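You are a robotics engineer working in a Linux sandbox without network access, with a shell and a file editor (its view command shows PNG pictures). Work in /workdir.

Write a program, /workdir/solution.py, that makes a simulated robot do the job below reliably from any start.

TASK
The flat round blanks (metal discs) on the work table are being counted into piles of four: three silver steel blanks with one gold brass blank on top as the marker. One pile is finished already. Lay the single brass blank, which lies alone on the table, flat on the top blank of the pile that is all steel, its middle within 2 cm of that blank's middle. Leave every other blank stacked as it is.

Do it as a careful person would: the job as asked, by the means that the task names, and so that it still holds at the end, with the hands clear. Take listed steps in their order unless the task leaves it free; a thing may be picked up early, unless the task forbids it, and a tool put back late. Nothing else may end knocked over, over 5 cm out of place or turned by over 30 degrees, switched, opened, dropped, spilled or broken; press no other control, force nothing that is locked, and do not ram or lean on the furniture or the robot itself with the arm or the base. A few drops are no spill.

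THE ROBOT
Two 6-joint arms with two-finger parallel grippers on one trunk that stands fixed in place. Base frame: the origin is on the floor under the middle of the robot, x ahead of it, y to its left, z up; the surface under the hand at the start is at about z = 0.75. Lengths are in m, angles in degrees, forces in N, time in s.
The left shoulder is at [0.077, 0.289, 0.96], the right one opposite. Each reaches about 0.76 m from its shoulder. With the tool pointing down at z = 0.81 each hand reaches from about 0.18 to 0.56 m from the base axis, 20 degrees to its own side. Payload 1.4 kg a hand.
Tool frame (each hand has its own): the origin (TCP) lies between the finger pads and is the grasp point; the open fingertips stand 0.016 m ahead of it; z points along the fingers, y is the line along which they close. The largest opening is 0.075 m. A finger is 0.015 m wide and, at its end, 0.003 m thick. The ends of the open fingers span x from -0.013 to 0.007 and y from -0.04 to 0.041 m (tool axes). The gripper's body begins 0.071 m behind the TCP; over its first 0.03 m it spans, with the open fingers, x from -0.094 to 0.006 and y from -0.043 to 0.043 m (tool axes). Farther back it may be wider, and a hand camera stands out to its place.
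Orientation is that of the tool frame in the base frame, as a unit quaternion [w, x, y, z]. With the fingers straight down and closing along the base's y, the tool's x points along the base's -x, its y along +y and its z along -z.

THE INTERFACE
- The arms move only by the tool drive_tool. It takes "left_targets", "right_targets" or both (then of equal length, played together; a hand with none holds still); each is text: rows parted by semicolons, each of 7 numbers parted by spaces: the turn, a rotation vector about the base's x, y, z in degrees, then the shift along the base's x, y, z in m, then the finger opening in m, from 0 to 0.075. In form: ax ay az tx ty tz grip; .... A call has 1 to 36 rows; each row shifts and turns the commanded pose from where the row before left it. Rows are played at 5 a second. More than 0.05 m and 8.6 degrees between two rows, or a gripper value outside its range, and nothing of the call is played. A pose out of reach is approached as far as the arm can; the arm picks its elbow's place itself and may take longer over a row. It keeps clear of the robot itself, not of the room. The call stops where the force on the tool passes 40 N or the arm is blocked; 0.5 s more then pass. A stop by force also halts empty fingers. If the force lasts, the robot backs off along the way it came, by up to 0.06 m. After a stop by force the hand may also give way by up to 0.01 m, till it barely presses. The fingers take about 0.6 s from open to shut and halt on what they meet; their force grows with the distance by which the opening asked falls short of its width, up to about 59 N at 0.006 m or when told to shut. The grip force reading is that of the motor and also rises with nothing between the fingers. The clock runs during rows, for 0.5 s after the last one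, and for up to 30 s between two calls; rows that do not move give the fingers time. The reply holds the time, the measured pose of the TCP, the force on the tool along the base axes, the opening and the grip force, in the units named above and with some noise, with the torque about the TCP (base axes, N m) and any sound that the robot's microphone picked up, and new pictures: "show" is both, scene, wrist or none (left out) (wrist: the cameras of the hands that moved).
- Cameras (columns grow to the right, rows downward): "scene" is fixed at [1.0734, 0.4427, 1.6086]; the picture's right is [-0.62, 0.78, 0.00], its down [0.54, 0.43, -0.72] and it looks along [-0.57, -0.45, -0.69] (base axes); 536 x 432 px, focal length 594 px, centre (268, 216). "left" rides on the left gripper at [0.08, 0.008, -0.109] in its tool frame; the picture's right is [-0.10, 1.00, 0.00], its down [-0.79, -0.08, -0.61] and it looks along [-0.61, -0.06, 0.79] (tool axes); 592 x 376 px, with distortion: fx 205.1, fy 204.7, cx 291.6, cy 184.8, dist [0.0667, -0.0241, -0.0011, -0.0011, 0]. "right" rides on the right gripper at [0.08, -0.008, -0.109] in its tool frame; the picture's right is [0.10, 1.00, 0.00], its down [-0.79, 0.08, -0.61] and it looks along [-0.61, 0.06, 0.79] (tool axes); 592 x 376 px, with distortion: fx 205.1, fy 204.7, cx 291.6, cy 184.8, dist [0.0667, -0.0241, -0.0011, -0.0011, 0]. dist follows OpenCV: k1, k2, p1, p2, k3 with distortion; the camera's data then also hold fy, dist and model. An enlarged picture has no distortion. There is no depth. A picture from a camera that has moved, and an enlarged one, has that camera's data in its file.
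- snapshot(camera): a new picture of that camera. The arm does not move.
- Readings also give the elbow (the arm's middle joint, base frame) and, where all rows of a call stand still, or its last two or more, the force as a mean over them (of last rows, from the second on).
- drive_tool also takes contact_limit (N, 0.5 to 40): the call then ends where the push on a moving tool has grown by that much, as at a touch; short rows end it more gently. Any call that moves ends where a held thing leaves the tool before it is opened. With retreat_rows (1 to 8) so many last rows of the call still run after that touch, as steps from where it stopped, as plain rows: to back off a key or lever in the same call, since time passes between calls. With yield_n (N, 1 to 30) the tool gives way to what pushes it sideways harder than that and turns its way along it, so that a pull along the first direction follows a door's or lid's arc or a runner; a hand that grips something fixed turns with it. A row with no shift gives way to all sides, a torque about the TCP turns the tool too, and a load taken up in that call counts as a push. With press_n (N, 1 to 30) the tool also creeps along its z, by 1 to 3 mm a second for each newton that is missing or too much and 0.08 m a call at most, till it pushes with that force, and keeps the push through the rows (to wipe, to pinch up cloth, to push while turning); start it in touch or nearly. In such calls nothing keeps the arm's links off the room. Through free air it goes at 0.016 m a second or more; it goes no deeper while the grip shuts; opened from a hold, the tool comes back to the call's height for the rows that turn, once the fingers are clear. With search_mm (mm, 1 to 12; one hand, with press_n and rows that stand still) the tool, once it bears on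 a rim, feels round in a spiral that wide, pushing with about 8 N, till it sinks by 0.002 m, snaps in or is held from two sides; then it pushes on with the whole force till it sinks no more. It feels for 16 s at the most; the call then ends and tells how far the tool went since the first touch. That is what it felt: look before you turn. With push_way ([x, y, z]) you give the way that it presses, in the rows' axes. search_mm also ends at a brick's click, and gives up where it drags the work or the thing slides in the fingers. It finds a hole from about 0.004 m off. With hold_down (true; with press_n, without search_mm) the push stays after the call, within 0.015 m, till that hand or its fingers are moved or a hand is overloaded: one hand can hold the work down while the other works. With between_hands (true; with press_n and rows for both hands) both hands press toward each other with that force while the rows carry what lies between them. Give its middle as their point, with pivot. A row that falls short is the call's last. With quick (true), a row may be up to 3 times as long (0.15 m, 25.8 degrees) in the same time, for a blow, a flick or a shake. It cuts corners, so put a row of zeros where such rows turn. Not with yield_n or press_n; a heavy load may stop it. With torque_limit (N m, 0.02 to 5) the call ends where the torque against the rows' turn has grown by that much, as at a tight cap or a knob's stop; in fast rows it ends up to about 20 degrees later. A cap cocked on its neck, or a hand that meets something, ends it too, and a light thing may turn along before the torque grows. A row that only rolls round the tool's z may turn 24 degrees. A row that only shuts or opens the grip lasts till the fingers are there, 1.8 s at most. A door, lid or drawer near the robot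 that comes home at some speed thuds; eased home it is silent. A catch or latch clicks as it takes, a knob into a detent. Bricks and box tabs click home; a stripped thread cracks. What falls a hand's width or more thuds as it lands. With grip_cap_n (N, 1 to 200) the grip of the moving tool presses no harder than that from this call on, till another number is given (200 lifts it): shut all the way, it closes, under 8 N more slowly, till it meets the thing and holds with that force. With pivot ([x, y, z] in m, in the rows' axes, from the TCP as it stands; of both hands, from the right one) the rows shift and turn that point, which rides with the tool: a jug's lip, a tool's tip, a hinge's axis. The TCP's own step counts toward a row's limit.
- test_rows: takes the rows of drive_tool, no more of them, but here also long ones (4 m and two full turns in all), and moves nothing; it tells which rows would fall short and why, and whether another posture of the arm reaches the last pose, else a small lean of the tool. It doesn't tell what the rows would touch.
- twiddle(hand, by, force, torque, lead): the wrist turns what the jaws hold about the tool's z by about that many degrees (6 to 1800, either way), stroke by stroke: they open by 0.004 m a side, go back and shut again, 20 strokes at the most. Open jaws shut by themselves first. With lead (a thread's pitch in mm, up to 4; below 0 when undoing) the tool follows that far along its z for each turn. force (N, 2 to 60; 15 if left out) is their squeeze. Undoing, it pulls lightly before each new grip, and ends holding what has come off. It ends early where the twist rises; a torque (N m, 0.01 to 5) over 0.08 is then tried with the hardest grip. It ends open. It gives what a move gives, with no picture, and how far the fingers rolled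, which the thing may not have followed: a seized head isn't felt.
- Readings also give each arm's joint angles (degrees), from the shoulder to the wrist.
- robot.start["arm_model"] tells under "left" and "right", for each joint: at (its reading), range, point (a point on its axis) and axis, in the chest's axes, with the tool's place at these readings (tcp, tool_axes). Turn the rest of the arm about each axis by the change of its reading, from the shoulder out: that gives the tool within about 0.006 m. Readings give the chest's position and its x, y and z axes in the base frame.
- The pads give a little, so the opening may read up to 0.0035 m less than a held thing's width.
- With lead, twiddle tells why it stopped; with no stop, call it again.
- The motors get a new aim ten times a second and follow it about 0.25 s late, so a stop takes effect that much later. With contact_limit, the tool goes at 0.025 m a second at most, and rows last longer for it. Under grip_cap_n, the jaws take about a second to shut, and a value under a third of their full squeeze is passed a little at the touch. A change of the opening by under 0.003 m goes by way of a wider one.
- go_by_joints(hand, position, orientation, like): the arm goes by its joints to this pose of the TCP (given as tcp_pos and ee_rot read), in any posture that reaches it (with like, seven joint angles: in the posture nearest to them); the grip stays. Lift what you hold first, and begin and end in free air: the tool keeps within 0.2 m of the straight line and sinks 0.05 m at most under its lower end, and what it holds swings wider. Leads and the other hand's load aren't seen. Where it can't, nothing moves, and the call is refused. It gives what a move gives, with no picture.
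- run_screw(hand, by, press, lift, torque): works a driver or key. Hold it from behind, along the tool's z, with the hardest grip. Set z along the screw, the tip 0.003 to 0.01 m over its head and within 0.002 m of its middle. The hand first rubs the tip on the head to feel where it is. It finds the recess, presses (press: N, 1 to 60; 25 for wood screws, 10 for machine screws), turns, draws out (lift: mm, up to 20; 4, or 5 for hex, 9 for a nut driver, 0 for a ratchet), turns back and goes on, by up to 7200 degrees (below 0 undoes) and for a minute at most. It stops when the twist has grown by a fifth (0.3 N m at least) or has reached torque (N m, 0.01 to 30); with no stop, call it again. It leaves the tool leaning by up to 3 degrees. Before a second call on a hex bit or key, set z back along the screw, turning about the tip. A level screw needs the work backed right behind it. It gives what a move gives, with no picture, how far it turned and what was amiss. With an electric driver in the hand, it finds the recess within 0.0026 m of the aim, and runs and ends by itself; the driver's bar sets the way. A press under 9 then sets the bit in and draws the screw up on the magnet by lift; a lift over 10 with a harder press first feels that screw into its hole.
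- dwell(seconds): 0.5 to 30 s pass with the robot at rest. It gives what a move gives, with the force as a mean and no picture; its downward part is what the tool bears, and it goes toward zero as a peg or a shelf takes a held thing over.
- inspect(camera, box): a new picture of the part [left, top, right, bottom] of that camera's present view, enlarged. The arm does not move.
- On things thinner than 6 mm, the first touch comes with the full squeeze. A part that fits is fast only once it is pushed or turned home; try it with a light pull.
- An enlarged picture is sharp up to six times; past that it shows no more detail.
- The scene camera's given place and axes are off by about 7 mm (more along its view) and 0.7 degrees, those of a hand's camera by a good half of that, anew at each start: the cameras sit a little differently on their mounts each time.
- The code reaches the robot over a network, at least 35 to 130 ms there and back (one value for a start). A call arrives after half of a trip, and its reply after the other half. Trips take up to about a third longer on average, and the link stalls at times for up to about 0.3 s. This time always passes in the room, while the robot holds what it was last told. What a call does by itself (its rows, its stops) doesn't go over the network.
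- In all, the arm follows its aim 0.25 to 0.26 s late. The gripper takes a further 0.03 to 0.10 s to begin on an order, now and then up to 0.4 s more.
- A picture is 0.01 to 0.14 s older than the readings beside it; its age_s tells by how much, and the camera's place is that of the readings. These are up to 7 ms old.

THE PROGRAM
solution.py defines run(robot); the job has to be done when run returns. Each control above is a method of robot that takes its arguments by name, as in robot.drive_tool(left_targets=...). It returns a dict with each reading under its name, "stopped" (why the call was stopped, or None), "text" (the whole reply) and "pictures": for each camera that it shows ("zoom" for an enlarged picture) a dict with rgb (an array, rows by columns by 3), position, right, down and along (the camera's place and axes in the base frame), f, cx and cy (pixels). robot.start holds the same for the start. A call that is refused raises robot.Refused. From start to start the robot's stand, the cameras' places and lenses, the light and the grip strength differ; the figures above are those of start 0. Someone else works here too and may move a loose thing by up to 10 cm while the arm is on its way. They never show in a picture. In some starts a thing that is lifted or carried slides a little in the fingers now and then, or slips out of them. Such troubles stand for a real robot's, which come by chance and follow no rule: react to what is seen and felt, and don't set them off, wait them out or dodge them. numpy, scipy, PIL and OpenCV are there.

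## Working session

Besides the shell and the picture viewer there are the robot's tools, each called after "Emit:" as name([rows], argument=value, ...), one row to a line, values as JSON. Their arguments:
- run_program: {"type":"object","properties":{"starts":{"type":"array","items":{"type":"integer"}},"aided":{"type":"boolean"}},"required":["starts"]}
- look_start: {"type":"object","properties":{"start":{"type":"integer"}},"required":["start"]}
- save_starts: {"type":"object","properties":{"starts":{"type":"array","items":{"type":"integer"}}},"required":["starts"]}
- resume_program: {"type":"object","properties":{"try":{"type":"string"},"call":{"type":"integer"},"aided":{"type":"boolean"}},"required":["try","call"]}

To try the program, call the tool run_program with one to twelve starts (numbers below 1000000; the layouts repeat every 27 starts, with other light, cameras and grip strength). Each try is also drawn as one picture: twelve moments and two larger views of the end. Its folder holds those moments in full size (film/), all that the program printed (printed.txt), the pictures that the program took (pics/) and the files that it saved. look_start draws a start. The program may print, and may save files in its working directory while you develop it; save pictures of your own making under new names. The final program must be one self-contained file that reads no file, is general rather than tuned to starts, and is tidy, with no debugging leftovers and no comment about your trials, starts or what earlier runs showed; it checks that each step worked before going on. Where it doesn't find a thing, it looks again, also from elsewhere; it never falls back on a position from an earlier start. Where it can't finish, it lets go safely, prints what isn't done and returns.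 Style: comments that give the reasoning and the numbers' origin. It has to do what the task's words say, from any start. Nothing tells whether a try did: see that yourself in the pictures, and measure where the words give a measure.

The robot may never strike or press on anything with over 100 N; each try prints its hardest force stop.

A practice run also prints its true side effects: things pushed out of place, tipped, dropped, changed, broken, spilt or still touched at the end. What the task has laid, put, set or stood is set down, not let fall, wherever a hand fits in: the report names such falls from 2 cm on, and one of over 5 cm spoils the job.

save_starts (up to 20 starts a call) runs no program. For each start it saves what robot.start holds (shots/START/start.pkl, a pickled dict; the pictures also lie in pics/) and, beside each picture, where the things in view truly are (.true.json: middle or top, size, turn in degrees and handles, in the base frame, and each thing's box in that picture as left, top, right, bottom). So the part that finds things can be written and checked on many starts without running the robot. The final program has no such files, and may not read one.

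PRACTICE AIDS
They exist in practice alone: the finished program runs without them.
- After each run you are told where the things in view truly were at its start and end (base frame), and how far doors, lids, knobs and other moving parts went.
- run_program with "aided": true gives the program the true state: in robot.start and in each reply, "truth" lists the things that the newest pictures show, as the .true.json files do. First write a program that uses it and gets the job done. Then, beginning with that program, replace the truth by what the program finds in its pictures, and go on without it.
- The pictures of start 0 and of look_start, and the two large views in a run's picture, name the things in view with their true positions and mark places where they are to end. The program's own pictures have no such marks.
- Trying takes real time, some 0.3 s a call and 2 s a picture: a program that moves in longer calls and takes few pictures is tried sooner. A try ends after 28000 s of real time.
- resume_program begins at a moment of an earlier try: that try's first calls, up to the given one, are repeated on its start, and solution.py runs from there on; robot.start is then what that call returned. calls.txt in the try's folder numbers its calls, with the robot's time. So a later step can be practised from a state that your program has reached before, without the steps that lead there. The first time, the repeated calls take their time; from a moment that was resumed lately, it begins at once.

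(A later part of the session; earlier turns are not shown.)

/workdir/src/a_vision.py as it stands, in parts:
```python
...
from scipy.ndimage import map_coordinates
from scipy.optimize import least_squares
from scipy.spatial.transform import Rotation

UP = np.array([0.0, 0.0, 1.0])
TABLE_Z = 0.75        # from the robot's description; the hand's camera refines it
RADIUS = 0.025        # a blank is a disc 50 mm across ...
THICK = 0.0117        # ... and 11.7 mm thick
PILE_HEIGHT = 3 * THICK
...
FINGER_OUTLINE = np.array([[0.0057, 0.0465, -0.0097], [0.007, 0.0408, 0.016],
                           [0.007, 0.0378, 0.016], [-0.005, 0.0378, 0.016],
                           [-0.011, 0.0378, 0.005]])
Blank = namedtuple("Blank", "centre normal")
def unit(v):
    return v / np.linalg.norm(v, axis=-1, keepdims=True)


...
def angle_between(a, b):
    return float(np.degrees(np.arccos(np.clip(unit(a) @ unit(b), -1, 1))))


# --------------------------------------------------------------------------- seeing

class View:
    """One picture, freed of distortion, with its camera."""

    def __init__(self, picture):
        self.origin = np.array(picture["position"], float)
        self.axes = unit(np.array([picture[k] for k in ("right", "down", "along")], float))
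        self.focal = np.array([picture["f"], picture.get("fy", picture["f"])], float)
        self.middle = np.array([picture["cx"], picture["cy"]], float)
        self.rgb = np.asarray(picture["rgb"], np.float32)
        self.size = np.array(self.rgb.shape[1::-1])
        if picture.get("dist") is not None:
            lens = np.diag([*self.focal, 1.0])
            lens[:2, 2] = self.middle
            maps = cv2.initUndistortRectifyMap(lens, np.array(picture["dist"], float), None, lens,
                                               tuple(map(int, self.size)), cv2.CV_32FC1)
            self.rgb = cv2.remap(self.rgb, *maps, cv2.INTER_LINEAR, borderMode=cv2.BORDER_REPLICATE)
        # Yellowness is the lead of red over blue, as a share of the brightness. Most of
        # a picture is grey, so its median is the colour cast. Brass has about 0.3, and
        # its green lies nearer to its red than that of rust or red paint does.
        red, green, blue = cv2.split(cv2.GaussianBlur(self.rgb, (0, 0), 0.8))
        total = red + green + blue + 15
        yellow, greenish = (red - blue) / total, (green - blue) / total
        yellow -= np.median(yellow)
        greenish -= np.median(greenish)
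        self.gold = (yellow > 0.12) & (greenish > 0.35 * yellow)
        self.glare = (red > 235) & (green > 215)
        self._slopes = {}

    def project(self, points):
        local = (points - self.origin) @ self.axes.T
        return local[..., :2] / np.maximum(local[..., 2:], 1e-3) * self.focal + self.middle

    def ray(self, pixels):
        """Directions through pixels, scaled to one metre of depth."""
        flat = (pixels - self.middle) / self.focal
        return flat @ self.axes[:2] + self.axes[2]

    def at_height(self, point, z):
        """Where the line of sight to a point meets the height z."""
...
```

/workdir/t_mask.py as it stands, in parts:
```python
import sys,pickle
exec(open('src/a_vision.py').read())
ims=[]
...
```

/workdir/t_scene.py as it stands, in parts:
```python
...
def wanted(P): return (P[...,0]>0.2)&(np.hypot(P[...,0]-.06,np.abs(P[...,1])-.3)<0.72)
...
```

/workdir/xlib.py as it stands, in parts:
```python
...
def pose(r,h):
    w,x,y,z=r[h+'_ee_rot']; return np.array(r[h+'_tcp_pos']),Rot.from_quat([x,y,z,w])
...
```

View /workdir/m0.png

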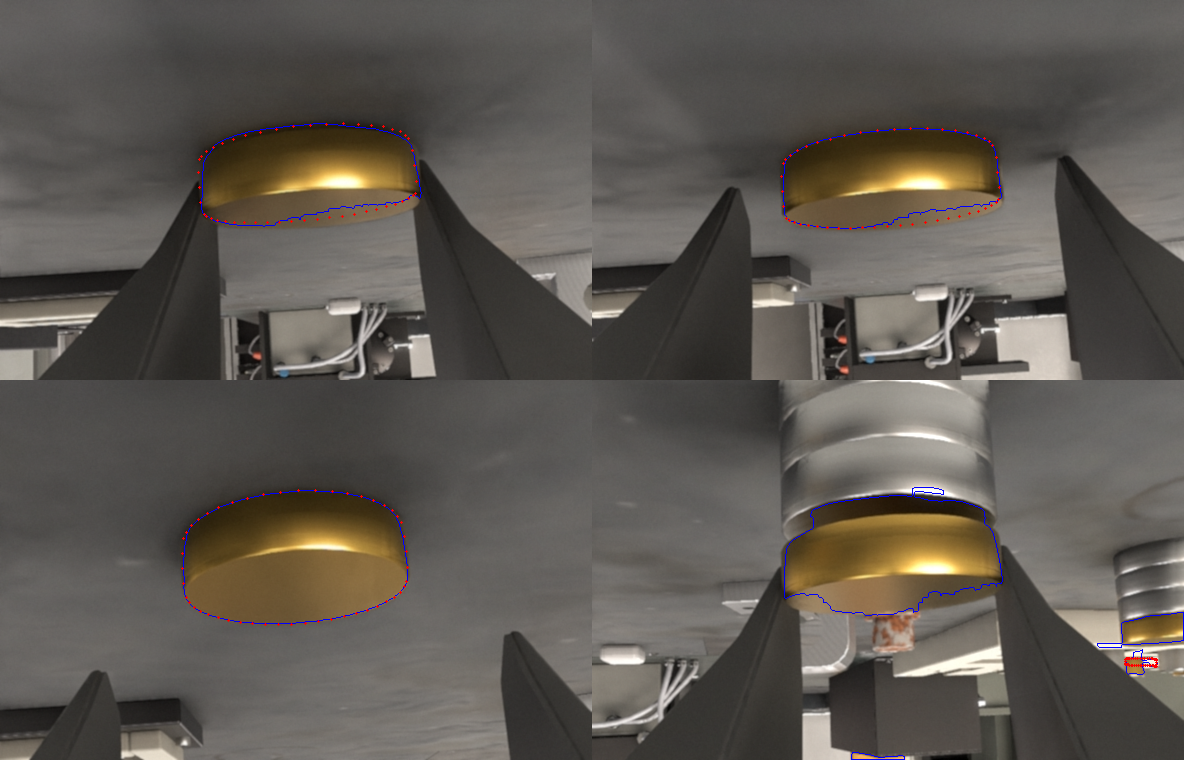

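```bash
cd /workdir; python3 - <<'E'
s=open('src/a_vision.py').read()
head=s[:s.index("# --------------------------------------------------------------------------- seeing")]
head=head.replace("from scipy.optimize import least_squares\n","")
body='''# --------------------------------------------------------------------------- seeing

class View:
    """One picture, freed of distortion, with its camera."""

    def __init__(self, picture):
        self.origin = np.array(picture["position"], float)
        self.axes = unit(np.array([picture[k] for k in ("right", "down", "along")], float))
        self.focal = np.array([picture["f"], picture.get("fy", picture["f"])], float)
        self.middle = np.array([picture["cx"], picture["cy"]], float)
        rgb = np.asarray(picture["rgb"], np.float32)
        self.size = np.array(rgb.shape[1::-1])
        if picture.get("dist") is not None:
            lens = np.diag([*self.focal, 1.0])
            lens[:2, 2] = self.middle
            maps = cv2.initUndistortRectifyMap(lens, np.array(picture["dist"], float), None, lens,
                                               tuple(map(int, self.size)), cv2.CV_32FC1)
            rgb = cv2.remap(rgb, *maps, cv2.INTER_LINEAR, borderMode=cv2.BORDER_REPLICATE)
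        self.grey = rgb.mean(axis=2)
        # Yellowness is the lead of red over blue, as a share of the brightness. Most of
        # a picture is grey, so its median is the colour cast. Brass has about 0.3, and
        # its green lies nearer to its red than that of rust or red paint does.
        red, green, blue = cv2.split(cv2.GaussianBlur(rgb, (0, 0), 0.7))
        total = red + green + blue + 15
        self.yellow, greenish = ((part - blue) / total - np.median((part - blue) / total)
                                 for part in (red, green))
        self.gold = (self.yellow > 0.12) & (greenish > 0.35 * self.yellow)
        self.glare = (red > 235) & (green > 215)
        self._slopes = {}

    def project(self, points):
        local = (points - self.origin) @ self.axes.T
        return local[..., :2] / np.maximum(local[..., 2:], 1e-3) * self.focal + self.middle

    def ray(self, pixels):
        """Directions through pixels, scaled to one metre of depth."""
        return (pixels - self.middle) / self.focal @ self.axes[:2] + self.axes[2]

    def at_height(self, points, z):
        """Where the lines of sight to points meet the height z."""
        sight = points - self.origin
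        return self.origin + sight * (z - self.origin[2]) / sight[..., 2:]

    def pixel_size(self, point):
        return max(float((point - self.origin) @ self.axes[2]), 0.01) / self.focal[0]

    def sight_axes(self, point):
        """Two directions across the line of sight to a point, and one along it. The last
        is longer, by as much as a step that way changes the picture of a blank less."""
        sight = point - self.origin
        side = unit(np.cross(sight, self.axes[1]))
        return np.array([side, np.cross(unit(sight), side), sight / (1.2 * RADIUS)])

    def holds(self, pixels):
        return np.all((pixels >= 1) & (pixels <= self.size - 2), axis=-1)

    @staticmethod
    def sample(image, pixels):
        return map_coordinates(image, [pixels[..., 1], pixels[..., 0]], order=1, mode="nearest")

    def share(self, mask, points):
        """The share of these points that fall on the mask."""
        return float(self.sample(mask.astype(np.float32), self.project(points)).mean())

    def slopes(self, blur, of_brass):
        """Gradients after a blur (pixels), levelled off toward 1 so that faint edges count
        like glaring ones, while the grain (the median gradient) counts little. Brass shows
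        by brightness or by colour; in the search for anything else its edges are left out."""
        key = round(max(blur, 0.7), 1), of_brass
        if key not in self._slopes:
            fields = []
            # Brass against the table is a step of 0.3 in yellowness or some 60 grey levels.
            for image in (self.grey, 200 * self.yellow)[:1 + of_brass]:
                field = np.array(np.gradient(cv2.GaussianBlur(image, (0, 0), key[0]))[::-1])
                strength = np.hypot(*field)
                fields.append(field / (strength + (8 if of_brass else 3) * np.median(strength) + 0.05))
            if not of_brass:
                gold = cv2.morphologyEx(self.gold.astype(np.uint8), cv2.MORPH_OPEN, np.ones((3, 3)))
                fields[0] *= cv2.dilate(gold, np.ones((2 * int(key[0]) + 3,) * 2)) == 0
            self._slopes[key] = fields
        return self._slopes[key]

    def match(self, strokes, blur, signed=False, of_brass=False):
        """How well edges run along strokes in space (..., stroke, its two ends, xyz): about
        0 for clutter, toward 1 for a match. A signed stroke must have the brighter side on
        its right in the picture. The blur is in m at the strokes' place."""
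        first, last = np.moveaxis(self.project(strokes), -2, 0)
        pixels, along = (first + last) / 2, unit(last - first + 1e-9)
        blur /= self.pixel_size(strokes[..., 0, 0, :].reshape(-1, 3).mean(axis=0))
        scores = []
        for field in self.slopes(blur, of_brass):
            gx, gy = (self.sample(image, pixels) for image in field)
            across = gy * along[..., 0] - gx * along[..., 1]
            astray = np.abs(gx * along[..., 0] + gy * along[..., 1])
            scores.append(np.where(signed, across, np.abs(across)) - astray)
        return (np.mean(scores, axis=0) * self.holds(pixels)).mean(axis=-1)


def lattice(*ranges):
    """All combinations of values from the ranges, one a row."""
    return np.stack(np.meshgrid(*ranges, indexing="ij"), -1).reshape(-1, len(ranges))


def span(half, step):
    """Values from about -half to half, with 0 among them."""
    return step * np.arange(-round(half / step), round(half / step) + 1)


def peaks(points, scores, apart, count):
    """The best few points that lie apart from each other."""
    found = []
    while len(found) < count and len(points):
        found.append(points[scores.argmax()])
        keep = np.linalg.norm(points - found[-1], axis=1) > apart
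        points, scores = points[keep], scores[keep]
    return found


def search(score, tries, axes, blur, last_blur):
    """The best x and its score(xs, blur): score all tries on a blurred picture, then
    climb from the best few along the axes, on ever sharper pictures."""
    scores = np.concatenate([score(part, blur) for part in np.array_split(tries, len(tries) // 2000 + 1)])
    steps = lattice(*[(0, -1, 1)] * len(axes)) @ axes
    results = []
    for x in peaks(tries, scores, 3 * blur, 4):
        for level in np.geomspace(blur, last_blur, 3):
            for stride in (level, level / 3):
                for _ in range(8):
                    scores = score(x + stride * steps, level)
                    x = x + stride * steps[scores.argmax()]
                    if scores.argmax() == 0:
                        break
        results.append((x, float(scores.max())))
    return max(results, key=lambda result: result[1])


def disc_axes(view, centres, normals):
    """Axes of discs: toward the camera in their plane, sideways, and their normal."""
    toward = view.origin - centres
    toward = unit(toward - np.sum(toward * normals, -1, keepdims=True) * normals)
    return np.stack([toward, np.cross(normals, toward), np.broadcast_to(normals, toward.shape)], -2)


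def on_discs(view, strokes, centres, normals):
    """Strokes given in a disc's axes, for discs at each of the centres."""
    points = centres[:, None] + strokes.reshape(-1, 3) @ disc_axes(view, centres, normals)
    return points.reshape(len(centres), -1, 2, 3)


def arc(first, last, height, count, radius):
    """Points of a rim in a disc's axes, between two angles (radians; 0 faces the camera)."""
    angles = np.linspace(first, last, count)
    return np.c_[radius * np.cos(angles), radius * np.sin(angles), np.full(count, height)]


def strokes_of(*lines):
    return np.concatenate([np.stack([line[:-1], line[1:]], axis=1) for line in lines])


def cylinder_strokes(view, centre, normal, top, foot, seams):
    """Visible edges of blanks between two heights, in a disc's axes: the top rim (28
    strokes), both flanks, and last the near half of a rim at each seam (12 each)."""
    distance = np.linalg.norm(np.cross(view.origin - centre, normal))
    flank = np.arccos(min(RADIUS / distance, 0.9))    # where the line of sight grazes
    rim = RADIUS - 0.0004                             # the edges are a little rounded
    heights = np.linspace(foot + 0.001, top - 0.001, 9)
    flanks = [np.vstack([arc(angle, angle, z, 1, RADIUS) for z in heights]) for angle in (-flank, flank)]
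    return strokes_of(arc(0, 2 * np.pi, top, 29, rim), *flanks,
                      *(arc(0.2 - flank, flank - 0.2, z, 13, rim) for z in seams))


def face_points(view, top, normal):
    """Points spread over the top face of a disc."""
    rings = np.vstack([arc(0, 6, 0, 12, share * RADIUS) for share in (0.2, 0.5, 0.8)])
    return top + rings @ disc_axes(view, top, normal)


def fit_blank(view, guess, spread, slant):
    """Fit a brass blank to the edges within `spread` of a guess, its normal free by about
    `slant` degrees. The known size gives the distance and the rims' shape gives the slant.
    Returns the blank and its score, which is 0 if it isn't gold."""
    strokes = cylinder_strokes(view, *guess, THICK / 2, -THICK / 2, [-THICK / 2])
    sight, across = view.sight_axes(guess.centre), disc_axes(view, *guess)[:2]
    pixel = view.pixel_size(guess.centre)
    blur = max(0.001, spread / 6, 1.2 * pixel)

    def blanks(x):    # all five numbers are about the shift that they give to the rim
        return guess.centre + x[..., :3] @ sight, unit(guess.normal + x[..., 3:] @ across / RADIUS)

    def score(x, level):
        return view.match(on_discs(view, strokes, *blanks(x)), level, of_brass=True)

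    shifts, slants = span(spread, 1.5 * blur), span(RADIUS * np.radians(slant), 1.8 * blur)
    tries = lattice(shifts, shifts, span(spread / 3, 1.5 * blur), slants, slants)
    x, match = search(score, tries, np.eye(5)[:5 if slant else 3], blur, max(0.0003, 0.7 * pixel))
    blank = Blank(*blanks(x))
    # Seen from low down the top face mirrors the room and loses its colour, but the flank
    # keeps it; seen from high up the flank is too narrow. So either may vouch for brass.
    flank = blank.centre + arc(-1, 1, 0, 20, RADIUS) @ disc_axes(view, *blank)
    face = face_points(view, blank.centre + THICK / 2 * blank.normal, blank.normal)
    is_brass = max(view.share(view.gold, flank), view.share(view.gold, face)) > 0.55
    return blank, match * is_brass


def gold_spots(view):
    """Where each gold patch would be, were it a blank: first by its size, then if it lay
    on the table (which also holds when part of it is hidden). Glare bleaches a blank's
    top, so glare counts where it adjoins gold."""
    glare = cv2.morphologyEx(view.glare.astype(np.uint8), cv2.MORPH_OPEN, np.ones((5, 5)))
    mask = cv2.morphologyEx(view.gold | glare, cv2.MORPH_CLOSE, np.ones((5, 5)))
    borders, _ = cv2.findContours(mask, cv2.RETR_EXTERNAL, cv2.CHAIN_APPROX_NONE)
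    for border in sorted(borders, key=cv2.contourArea, reverse=True):
        patch = cv2.drawContours(np.zeros_like(mask), [border], -1, 1, cv2.FILLED) > 0
        if patch.sum() < 60:
            break
        middle, sides, _ = cv2.minAreaRect(border)
        ray = view.ray(np.array(middle))
        if view.gold[patch].mean() > 0.08 and ray[2] < -0.02:
            by_size = view.origin + ray * 2 * RADIUS * view.focal[0] / (max(sides) + 1)
            yield by_size, view.at_height(by_size, TABLE_Z + THICK / 2)


def pile_scores(view, tops, normal, blur, count=None):
    """How much places look like the middle of the top of a pile of three, judged by the
    first `count` strokes. Steel is about as grey as the table, but the two seams always
    show: a bright rounded edge under the dark foot of the next blank."""
    strokes = cylinder_strokes(view, tops.mean(axis=0), normal, 0, -PILE_HEIGHT, [-THICK, -2 * THICK])
    is_seam = np.arange(len(strokes)) >= len(strokes) - 24
    return view.match(on_discs(view, strokes[:count], tops, normal), blur, is_seam[:count])


def fit_pile(view, guess, normal, spread, height_spread):
    """The middle of the pile's top near a guess, and its score."""
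    def score(tops, blur):
        # Keeping to the heights searched keeps the fit from taking one seam for the next.
        beyond = np.abs(tops[:, 2] - guess[2]) > height_spread + 0.002
        return pile_scores(view, tops, normal, blur) - beyond

    tries = guess + lattice(span(spread, 0.002), span(spread, 0.002), span(height_spread, 0.002))
    return search(score, tries, view.sight_axes(guess), 0.0012, max(0.00035, 0.7 * view.pixel_size(guess)))


def pile_spots(view, heights, wanted):
    """Likely tops of piles of three in a whole picture, the best first."""
    rays = view.ray(lattice(*(np.arange(0.0, size, 2) for size in view.size)))
    sights = view.origin + rays[rays[:, 2] < -0.15]
    found = []
    for z in heights:
        tops = view.at_height(sights, z)
        tops = tops[wanted(tops)]
        if not len(tops):
            continue
        # The seams are too fine for the first, coarse pass: it goes by rim and flanks.
        blur = 1.2 * view.pixel_size(tops.mean(axis=0))
        scores = np.concatenate([pile_scores(view, part, UP, blur, 44)
                                 for part in np.array_split(tops, len(tops) // 3000 + 1)])
        for top in peaks(tops, scores, 0.01, 20):
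            near = top + view.pixel_size(top) * lattice(span(3, 0.5), span(3, 0.5), [0])
            scores = pile_scores(view, near, UP, 0)
            found.append((*near[scores.argmax()], scores.max()))
    found = np.reshape(found, (-1, 4))
    return peaks(found[:, :3], found[:, 3], RADIUS, 5)


def fit_fingers(view, position, rotation):
    """How far (tool frame) the open fingers seem to lie from their place, because the
    camera sits a little off on its mount, and the score of the match."""
    line = np.vstack([np.linspace(a, b, count, endpoint=False) for a, b, count
                      in zip(FINGER_OUTLINE, FINGER_OUTLINE[1:], (12, 4, 5, 5))])
    strokes = strokes_of(line, (line * [1, -1, 1])[::-1]) @ rotation.as_matrix().T + position

    def score(shifts, blur):    # the fingers are darker than what lies behind them
        return view.match(strokes + shifts[:, None, None], blur, signed=True)

    # The mount is off by about 4 mm; search twice as far.
    tries = lattice(*[span(0.008, 0.0013)] * 3)
    shift, match = search(score, tries, view.sight_axes(position), 0.0008, 0.0003)
    return rotation.inv().apply(shift), match
'''
open('src/a_vision.py','w').write(head+body)
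E
cat > t_hand.py <<'E'
import sys,time,pickle,json
from xlib import pose
exec(open('src/a_vision.py').read())
np.set_printoptions(precision=1,suppress=True,linewidth=160)
for f in sys.argv[1:]:
    L=pickle.load(open(f+'/log.pkl','rb'));print(f)
    S=np.array([t['centre'] for t in L[0][1]['truth'] if t['name']=='steel blank' and t['centre'][0]<.75][0]);S[2]=.785
    seen=set();up=UP;tb=tp=0
    for tag,r in L:
        if 'left_ee_rot' in r: p,R=pose(r,'left')
        if 'full' in tag or 'zoom' not in r.get('pictures',{}): continue
        v=View(r['pictures']['zoom']);t0=time.time()
        Bt=[t['centre'] for t in r['truth'] if t['name']=='brass blank' and t['centre'][0]<.75];Bt=np.array(Bt[0]) if Bt else np.full(3,np.nan)
        if tag=='tips': o,m=fit_fingers(v,p,R);print(' tips',o*1e3,round(m,2))
        if tag in('b_far','b_near','b_low','b_lift') and tag not in seen:
            seen.add(tag);g=next(gold_spots(v))[0];b,m=fit_blank(v,Blank(g,UP),.005,7);print(' ',tag,(b.centre-Bt)*1e3,np.degrees(b.normal[:2]),round(m,2));tb=max(tb,time.time()-t0)
            if tag=='b_low' or tag=='b_far': up=b.normal;off=b.centre-Bt
            if tag=='b_lift': held=Blank(R.inv().apply(b.centre-p),R.inv().apply(b.normal))
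        if tag in('p_side','p_over','p_back','p_done') or tag=='p_set' and tag not in seen:
            seen.add(tag);top,sc=fit_pile(v,S+off,up,.02,.006 if tag!='p_side' else .012);s='';tp=max(tp,time.time()-t0)
            if tag in('p_over','p_set','p_back'):
                g=Blank(p+R.apply(held.centre),R.apply(held.normal))
                b,m=fit_blank(v,g,.008,7)
                s=('rel',(b.centre-top-Bt+S)*1e3,'slide',(b.centre-g.centre)*1e3,round(angle_between(b.normal,g.normal),1),round(m,2))
            if tag=='p_done':
                b,m=fit_blank(v,Blank(top+up*THICK/2,up),.012,4);s=('rel',(b.centre-top-Bt+S)*1e3,round(angle_between(b.normal,up),1),round(m,2))
            print(' ',tag,(top-S)*1e3,round(sc,2),*s)
    print(round(tb,1),round(tp,1))
E
python3 t_hand.py runs/004_start0 runs/004_start13 runs/004_start14 | sed 's/  */ /g'
```

```text
runs/004_start0
 b_far [ 1.9 -8.9 7.1] [-2.5 3. ] 0.59
 p_side [ 0.7 -7.1 9.8] 0.53
 tips [ 0.4 2.5 -2.3] 0.49
 b_near [-0.8 -7.5 7.6] [-1.7 1.4] 0.58
 b_low [ 0.2 -5.6 6.4] [-1.8 1.8] 0.59
 b_lift [ 0.1 -5.7 8.1] [-0.6 0.4] 0.5
 p_back [-1.2 -0.5 -0.9] 0.27 rel [ 2.6 -1.5 7.5] slide [ 0.7 -0.5 -0.2] 0.6 0.57
 p_over [ 1.7 -1.7 6.3] 0.5 rel [ 4.7 -2.3 -2.7] slide [ 5.6 -2.4 -3.7] 5.1 0.21
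 p_over [ 2.3 -2.6 6.1] 0.48 rel [-1.8 0.8 -1.6] slide [-0.6 0.3 -2.3] 4.9 0.44
 p_set [ 1.6 -2.4 5.8] 0.44 rel [-1.5 1. 1.1] slide [-0.7 0.4 -0.5] 1.1 0.52
 p_done [ 1.3 -0.6 9.7] 0.43 rel [ 0.4 -0.3 -1.3] 1.0 0.54
0.8 0.4
runs/004_start13
 b_far [ 0.6 -6.8 4.3] [-0.3 4.7] 0.62
 p_side [-5. 4.9 -2.3] 0.43
 tips [-0.5 2.3 2.6] 0.71
 b_near [-0.2 -4.7 4.2] [0.2 4.8] 0.6
 b_low [-4. -6.2 3.2] [0.4 2.7] 0.6
 b_lift [-3.4 -6.8 5.2] [1.4 1.8] 0.56
 p_back [-9.9 6.1 2.4] 0.21 rel [10.8 -8.9 1.2] slide [ 0.5 0.4 -0. ] 0.3 0.56
 p_over [ 2.6 -4.3 3.7] 0.5 rel [-0.7 1.8 0.6] slide [ 0.6 0.3 -0.1] 0.3 0.5
 p_over [ 2.2 -3.9 4. ] 0.35 rel [-1. 0.3 -0.3] slide [ 0.8 0. -0.4] 0.3 0.52
 p_set [ 4.7 -4.8 1.3] 0.35 rel [-3. 1.1 2. ] slide [ 0.9 0.1 -0.3] 0.2 0.54
 p_done [ 5.1 -2.2 3.4] 0.4 rel [-2.9 1.7 1.5] 1.0 0.57
0.9 0.4
runs/004_start14
 b_far [ 5.2 5.2 -7.4] [0.7 1. ] 0.62
 p_side [ 8.1 4.6 -8.9] 0.39
 tips [-2. 3.3 1.1] 0.73
 b_near [ 6.8 4.2 -6. ] [0.7 0.4] 0.57
 b_low [ 4.5 2.8 -4.6] [ 1.7 -1.2] 0.59
 b_lift [ 5.7 1.8 -4.2] [ 2.4 -2.1] 0.56
 p_back [ 6.2 4.5 -7.4] 0.44 rel [0.1 1. 2.8] slide [-0.3 0.6 0.7] 0.8 0.59
 p_over [ 17.3 2.1 -10.7] 0.17 rel [-9.8 2.6 5.6] slide [ 2. -0.5 2.9] 2.2 0.44
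 p_over [ 5.4 4.5 -4.3] 0.44 rel [ 1.5 -0.2 0.2] slide [-0.5 0.1 0.5] 1.0 0.59
 p_set [10.9 2.5 3.3] 0.2 rel [-4.5 1.8 -8. ] slide [ 0. -0.2 0.8] 0.8 0.58
 p_done [ 29.1 -18. -7.7] 0.08 rel [-25.9 22.9 1. ] 0.5 0.64
0.9 0.4
```

```bash
cd /workdir; cat > t_draw.py <<'E'
import sys,pickle
from xlib import pose
exec(open('src/a_vision.py').read())
def draw(im,v,st,col,k=2):
    for u in v.project(st.reshape(-1,2,3).mean(1)): cv2.circle(im,tuple(map(int,((u+.5)*k-.5).round())),1,col,-1)
ims=[]
for f,t,k,off,up in [('004_start14','b_low',0,0,0),('004_start13','b_low',0,0,0),('004_start14','p_over',0,[.0055,.0045,-.0045],[.02,-.01,1]),('004_start14','p_done',0,[.0055,.0045,-.0045],[.02,-.01,1])]:
    L=pickle.load(open('runs/'+f+'/log.pkl','rb'));r=[r for tag,r in L if tag==t][k];c=r['pictures']['zoom'];v=View(c)
    im=cv2.resize(c['rgb'],None,fx=2,fy=2,interpolation=cv2.INTER_CUBIC)
    if t[0]=='b':
        b,m=fit_blank(v,Blank(next(gold_spots(v))[0],UP),.005,7);draw(im,v,on_discs(v,cylinder_strokes(v,*b,THICK/2,-THICK/2,[-THICK/2]),b.centre[None],b.normal),(255,0,0));C=b.centre
    else:
        S=np.array([.651,.085,.785])+off;up=unit(np.array(up,float));top,sc=fit_pile(v,S,up,.02,.006);C=S-[0,0,.012]
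        for T,col in((top,(255,0,0)),(S,(0,0,255))): draw(im,v,on_discs(v,cylinder_strokes(v,T,up,0,-PILE_HEIGHT,[-THICK,-2*THICK]),T[None],up),col)
        print(sc,[round(pile_scores(v,S[None],up,b)[0],2) for b in(.0012,.0006,.00035)],search(lambda x,b:pile_scores(v,x,up,b),S[None],v.sight_axes(S),.0012,.00035))
    u=(v.project(C)*2).astype(int);x0=np.clip(u[0]-300,0,1184-600);y0=np.clip(u[1]-200,0,760-400);ims.append(im[y0:y0+400,x0:x0+600])
cv2.imwrite('m0.png',np.vstack([np.hstack(ims[i:i+2]) for i in range(0,len(ims),2)])[...,::-1])
E
python3 t_draw.py
```

```text
0.1183750548360042 [np.float64(-0.1), np.float64(-0.11), np.float64(-0.09)] (array([0.6742, 0.085 , 0.7672]), 0.17120321464167326)
0.08159144764887538 [np.float64(-0.15), np.float64(-0.14), np.float64(-0.13)] (array([0.6551, 0.0893, 0.7776]), 0.2809150701450057)
```

View /workdir/m0.png

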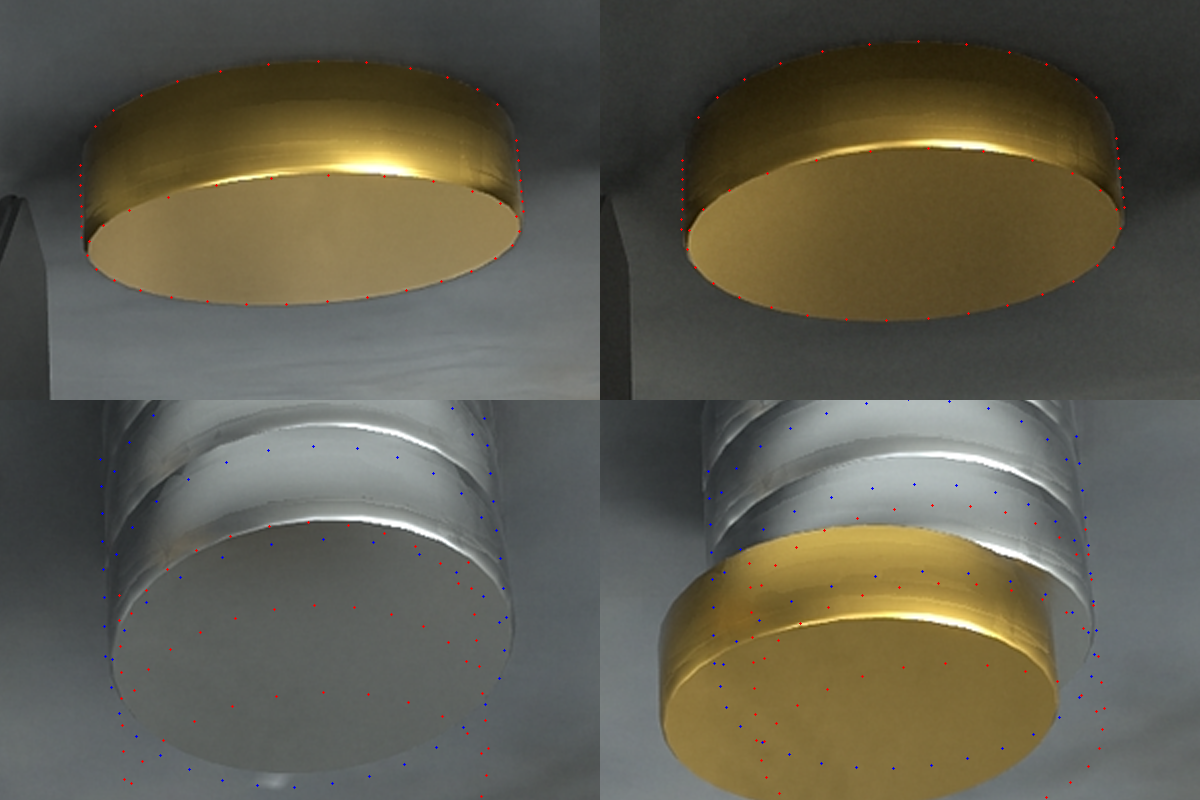

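```bash
cd /workdir; python3 - <<'E'
s=open('src/a_vision.py').read()
a=s.index("def fit_pile(");b=s.index("def pile_spots(")
s=s[:a]+'''def fit_pile(view, guess, normal, spread, height_spread):
    """The middle of the pile's top near a guess, and its score."""
    sight = view.sight_axes(guess)

    def allowed(x):    # keeping to the heights asked, the fit can't take one seam for the next
        shift = x @ sight
        return (np.abs(shift[:, 2]) <= height_spread) & (np.hypot(*shift.T[:2]) <= 1.3 * spread)

    def score(x, blur):
        return pile_scores(view, guess + x @ sight, normal, blur) - ~allowed(x)

    pixel = view.pixel_size(guess)
    blur, depth = max(0.0008, pixel), 1.3 * spread / np.linalg.norm(sight[2])
    tries = lattice(span(spread, 2 * blur), span(spread + height_spread, blur), span(depth, blur))
    x, match = search(score, tries[allowed(tries)], np.eye(3), blur, max(0.00035, 0.7 * pixel))
    return guess + x @ sight, match


'''+s[b:]
s=s.replace("peaks(tries, scores, 3 * blur, 4)","peaks(tries, scores, 4 * blur, 6)")
s=s.replace("sight / (1.2 * RADIUS)])","sight / (1.2 * RADIUS)])")
open('src/a_vision.py','w').write(s)
E
sed -i 's/S+off,up,.02,.006 if/S+off,up,.02,.008 if/' t_hand.py; python3 t_hand.py runs/004_start0 runs/004_start13 runs/004_start14 | sed 's/  */ /g' | grep -v ' b_\|tips\|p_back'
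cat > src/b_arm.py <<'E'


# --------------------------------------------------------------------------- moving

class Trouble(Exception):
    """A step that didn't work and can't be made good on the spot."""


def leaning(heading, lean):
    """A hand that points down, leaned toward a heading, its fingers closing level."""
    return Rotation.from_euler("ZY", [heading, 180 - lean], degrees=True)


class Arm:
    """One arm, driven so that it comes to rest where it is asked to.

    Its joints are springs with friction: each stops short of its aim on the side from
    which it came, and gives way under a load. Uncorrected, that is over a centimetre at
    the fingers. So the aim of each joint is put ahead by as much, and what error remains
    after a move is learned for the next.
    """

    # Per joint, from the shoulder out (the model's third joint is fixed): the lag that
    # friction leaves, degrees, and the give under a torque, degrees per N m. Both are
    # the aim less the reading of this type of arm.
    LAG = np.array([0.25, 0.8, 0.5, 0.4, 0.3, 0.25])
    GIVE = np.array([0.72, 0.72, 0.72, 5.0, 5.0, 5.0])
    JOINTS = [0, 1, 3, 4, 5, 6]
    # The elbow is straight at 14 degrees and steers poorly near that. Keeping it at 34
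    # or more costs 8 mm of reach.
    LEAST_ELBOW = 34

    def __init__(self, robot, name):
        self.robot, self.name = robot, name
        model = robot.start["arm_model"][name]
        chest = np.array(robot.start["chest position"], float)
        self.points = np.array(model["point"], float)[self.JOINTS] + chest
        self.joint_axes = unit(np.array(model["axis"], float)[self.JOINTS])
        self.zero = np.array(model["at"], float)[self.JOINTS]
        self.limits = np.array(model["range"], float)[self.JOINTS].T + [[2], [-2]]
        self.limits[0, 2] = self.LEAST_ELBOW
        self.shoulder = self.points[0]
        self.read(robot.start)
        self.zero_pose = self.position, self.rotation
        self.aim = self.position, self.rotation
        self.way = np.zeros(6)     # from -1 to 1: on which side each joint's aim lies
        self.bias = np.zeros(6)
        self.load = 0.0            # N, the weight in the fingers
        self.grip = self.width
        camera = robot.start["pictures"][name]
        self.lens = camera
        self.mount = self.rotation.inv().apply(
            [camera["position"] - self.position, camera["right"], camera["down"], camera["along"]])

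    def read(self, reply):
        self.position = np.array(reply[self.name + "_tcp_pos"], float)
        self.rotation = Rotation.from_quat(np.roll(reply[self.name + "_ee_rot"], -1))
        self.angles = np.array(reply[self.name + "_joint angles"], float)[self.JOINTS]
        self.width = reply[self.name + "_grip_width"]

    def camera(self):
        """The data of the hand's camera where it is now."""
        place, right, down, along = self.rotation.apply(self.mount)
        return dict(self.lens, position=self.position + place, right=right, down=down, along=along)

    def heading(self, point):
        return np.degrees(np.arctan2(*(point - self.shoulder)[1::-1]))

    def outward(self, point):
        return unit((point - self.shoulder) * [1, 1, 0])

    def forward(self, angles):
        """The tool's place, its rotation and their Jacobian (per radian) at joint angles."""
        turn, shift, points, axes = np.eye(3), np.zeros(3), [], []
        steps = Rotation.from_rotvec(self.joint_axes * (angles - self.zero)[:, None], degrees=True)
        for point, axis, step in zip(self.points, self.joint_axes, steps.as_matrix()):
            points.append(turn @ point + shift)
            axes.append(turn @ axis)
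            turn, shift = turn @ step, shift + turn @ (point - step @ point)
        position = turn @ self.zero_pose[0] + shift
        jacobian = np.hstack([np.cross(axes, position - points), axes]).T
        return position, Rotation.from_matrix(turn) * self.zero_pose[1], jacobian

    def solve(self, position, rotation, angles=None, slack=0.0):
        """Joint angles for a pose, or None if it is out of reach. `slack` (degrees)
        widens the joints' limits, for poses on the way."""
        angles = self.angles if angles is None else angles
        for _ in range(40):
            here, turned, jacobian = self.forward(angles)
            error = np.r_[position - here, (rotation * turned.inv()).as_rotvec()]
            if np.abs(error).max() < 2e-5:
                inside = (angles >= self.limits[0] - slack) & (angles <= self.limits[1] + slack)
                return angles if inside.all() else None
            step = np.degrees(np.linalg.solve(jacobian.T @ jacobian + 1e-6 * np.eye(6), jacobian.T @ error))
            angles = angles + step / max(1, np.abs(step).max() / 15)
            angles[2] = max(angles[2], 16)    # never over to the other side of a straight elbow
        return None

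    def move(self, position, rotation, pace=0.02, learn=True):
        """Go straight to a pose, by about `pace` a row (a fifth of a second), easing in
        and out. `learn` is False where the hand may touch something."""
        turn = (rotation * self.rotation.inv()).as_rotvec()
        count = int(np.ceil(max(np.linalg.norm(position - self.position) / pace,
                                np.degrees(np.linalg.norm(turn)) / 4))) + 1
        angles, way, aims = self.solve(self.position, self.rotation, slack=20), self.way, []
        for share in (1 - np.cos(np.linspace(0, np.pi, count + 1)[1:])) / 2:
            before = angles
            angles = self.solve(self.position + share * (position - self.position),
                                Rotation.from_rotvec(share * turn) * self.rotation, before, slack=12)
            if angles is None or before is None:
                raise Trouble("a pose is out of the %s arm's reach" % self.name)
            # The aim changes sides only for a real reversal, of 0.1 to 0.2 degrees.
            way = np.clip(way + (angles - before) / 0.1, -1, 1)
            carry = self.GIVE * self.load * self.forward(angles)[2][2]
            aims.append(self.forward(angles + way * self.LAG + carry + self.bias)[:2])
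        self.way = way
        self.play(aims + aims[-1:])
        reached = self.solve(self.position, self.rotation, slack=20)
        if learn and reached is not None:
            self.bias = np.clip(self.bias + 0.7 * (angles - reached), -1.2, 1.2)

    def shift(self, by, **how):
        self.move(self.position + by, self.rotation, **how)

    def set_grip(self, opening):
        """Open or shut, and give the fingers their time: up to a second."""
        self.grip = opening
        self.play([self.aim] * 4)

    def play(self, aims):
        """Send aims as rows, split to keep to a row's limits of 0.05 m and 8.6 degrees."""
        rows = []
        for position, rotation in aims:
            turn, shift = (rotation * self.aim[1].inv()).as_rotvec(degrees=True), position - self.aim[0]
            parts = int(max(np.linalg.norm(turn) / 8, np.linalg.norm(shift) / 0.045)) + 1
            rows += [" ".join("%.6f" % v for v in (*turn / parts, *shift / parts, self.grip))] * parts
            self.aim = position, rotation
        for first in range(0, len(rows), 36):
            reply = self.robot.drive_tool(**{self.name + "_targets": ";".join(rows[first:first + 36])})
            self.read(reply)
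            if reply["stopped"]:
                self.aim, self.way = (self.position, self.rotation), np.zeros(6)
                raise Stopped(reply["stopped"])


class Stopped(Exception):
    """The robot ended a move by itself: the hand met something, or lost its load."""
E
```

```text
runs/004_start0
 p_side [ 0.9 -7. 9.6] 0.6
 p_over [ 1.3 -1.5 6.4] 0.49 rel [22.6 -8. -7.7] slide [23.2 -8. -8.4] 5.6 0.21
 p_over [ 2.8 -3.1 5.9] 0.48 rel [-2.9 1.4 -1.2] slide [-1. 0.4 -2.1] 4.8 0.44
 p_set [ 1.9 -2.6 5.6] 0.44 rel [-1.5 1. 1.2] slide [-0.4 0.2 -0.5] 0.8 0.52
 p_done [ 1.3 -0.7 9.6] 0.43 rel [ 0.4 -0.3 -1.2] 1.1 0.54
1.2 0.6
runs/004_start13
 p_side [-4.6 4.9 -2.5] 0.44
 p_over [ 2.6 -4.3 3.5] 0.5 rel [-0.8 1.7 0.7] slide [ 0.5 0.2 -0.1] 0.3 0.5
 p_over [ 2.8 -4.2 3.5] 0.35 rel [-1.6 0.5 0.2] slide [ 0.7 -0. -0.5] 0.0 0.52
 p_set [ 4.6 -4.8 1.4] 0.35 rel [-3. 1. 2.] slide [ 0.9 0. -0.3] 0.2 0.54
 p_done [ 5. -2.2 3.4] 0.4 rel [-12.8 4.9 1.9] 17.2 0.4
1.6 0.6
runs/004_start14
 p_side [ 9.2 4.7 -9.5] 0.42
 p_over [ 4.5 5.5 -5.7] 0.35 rel [ 3. -0.7 0.6] slide [ 2.8 -0.8 2.4] 1.5 0.44
 p_over [ 5.8 4.4 -4.7] 0.44 rel [ 1.2 -0.1 0.6] slide [ 0.4 -0.3 -0. ] 0.1 0.59
 p_set [ 6.3 4.3 -5.2] 0.3 rel [-0.1 0.1 0.6] slide [ 0.6 -0.4 0.5] 0.4 0.58
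 p_done [ 4.9 4. -8.3] 0.29 rel [-1.6 0.8 1.4] 0.2 0.64
1.2 0.5
```

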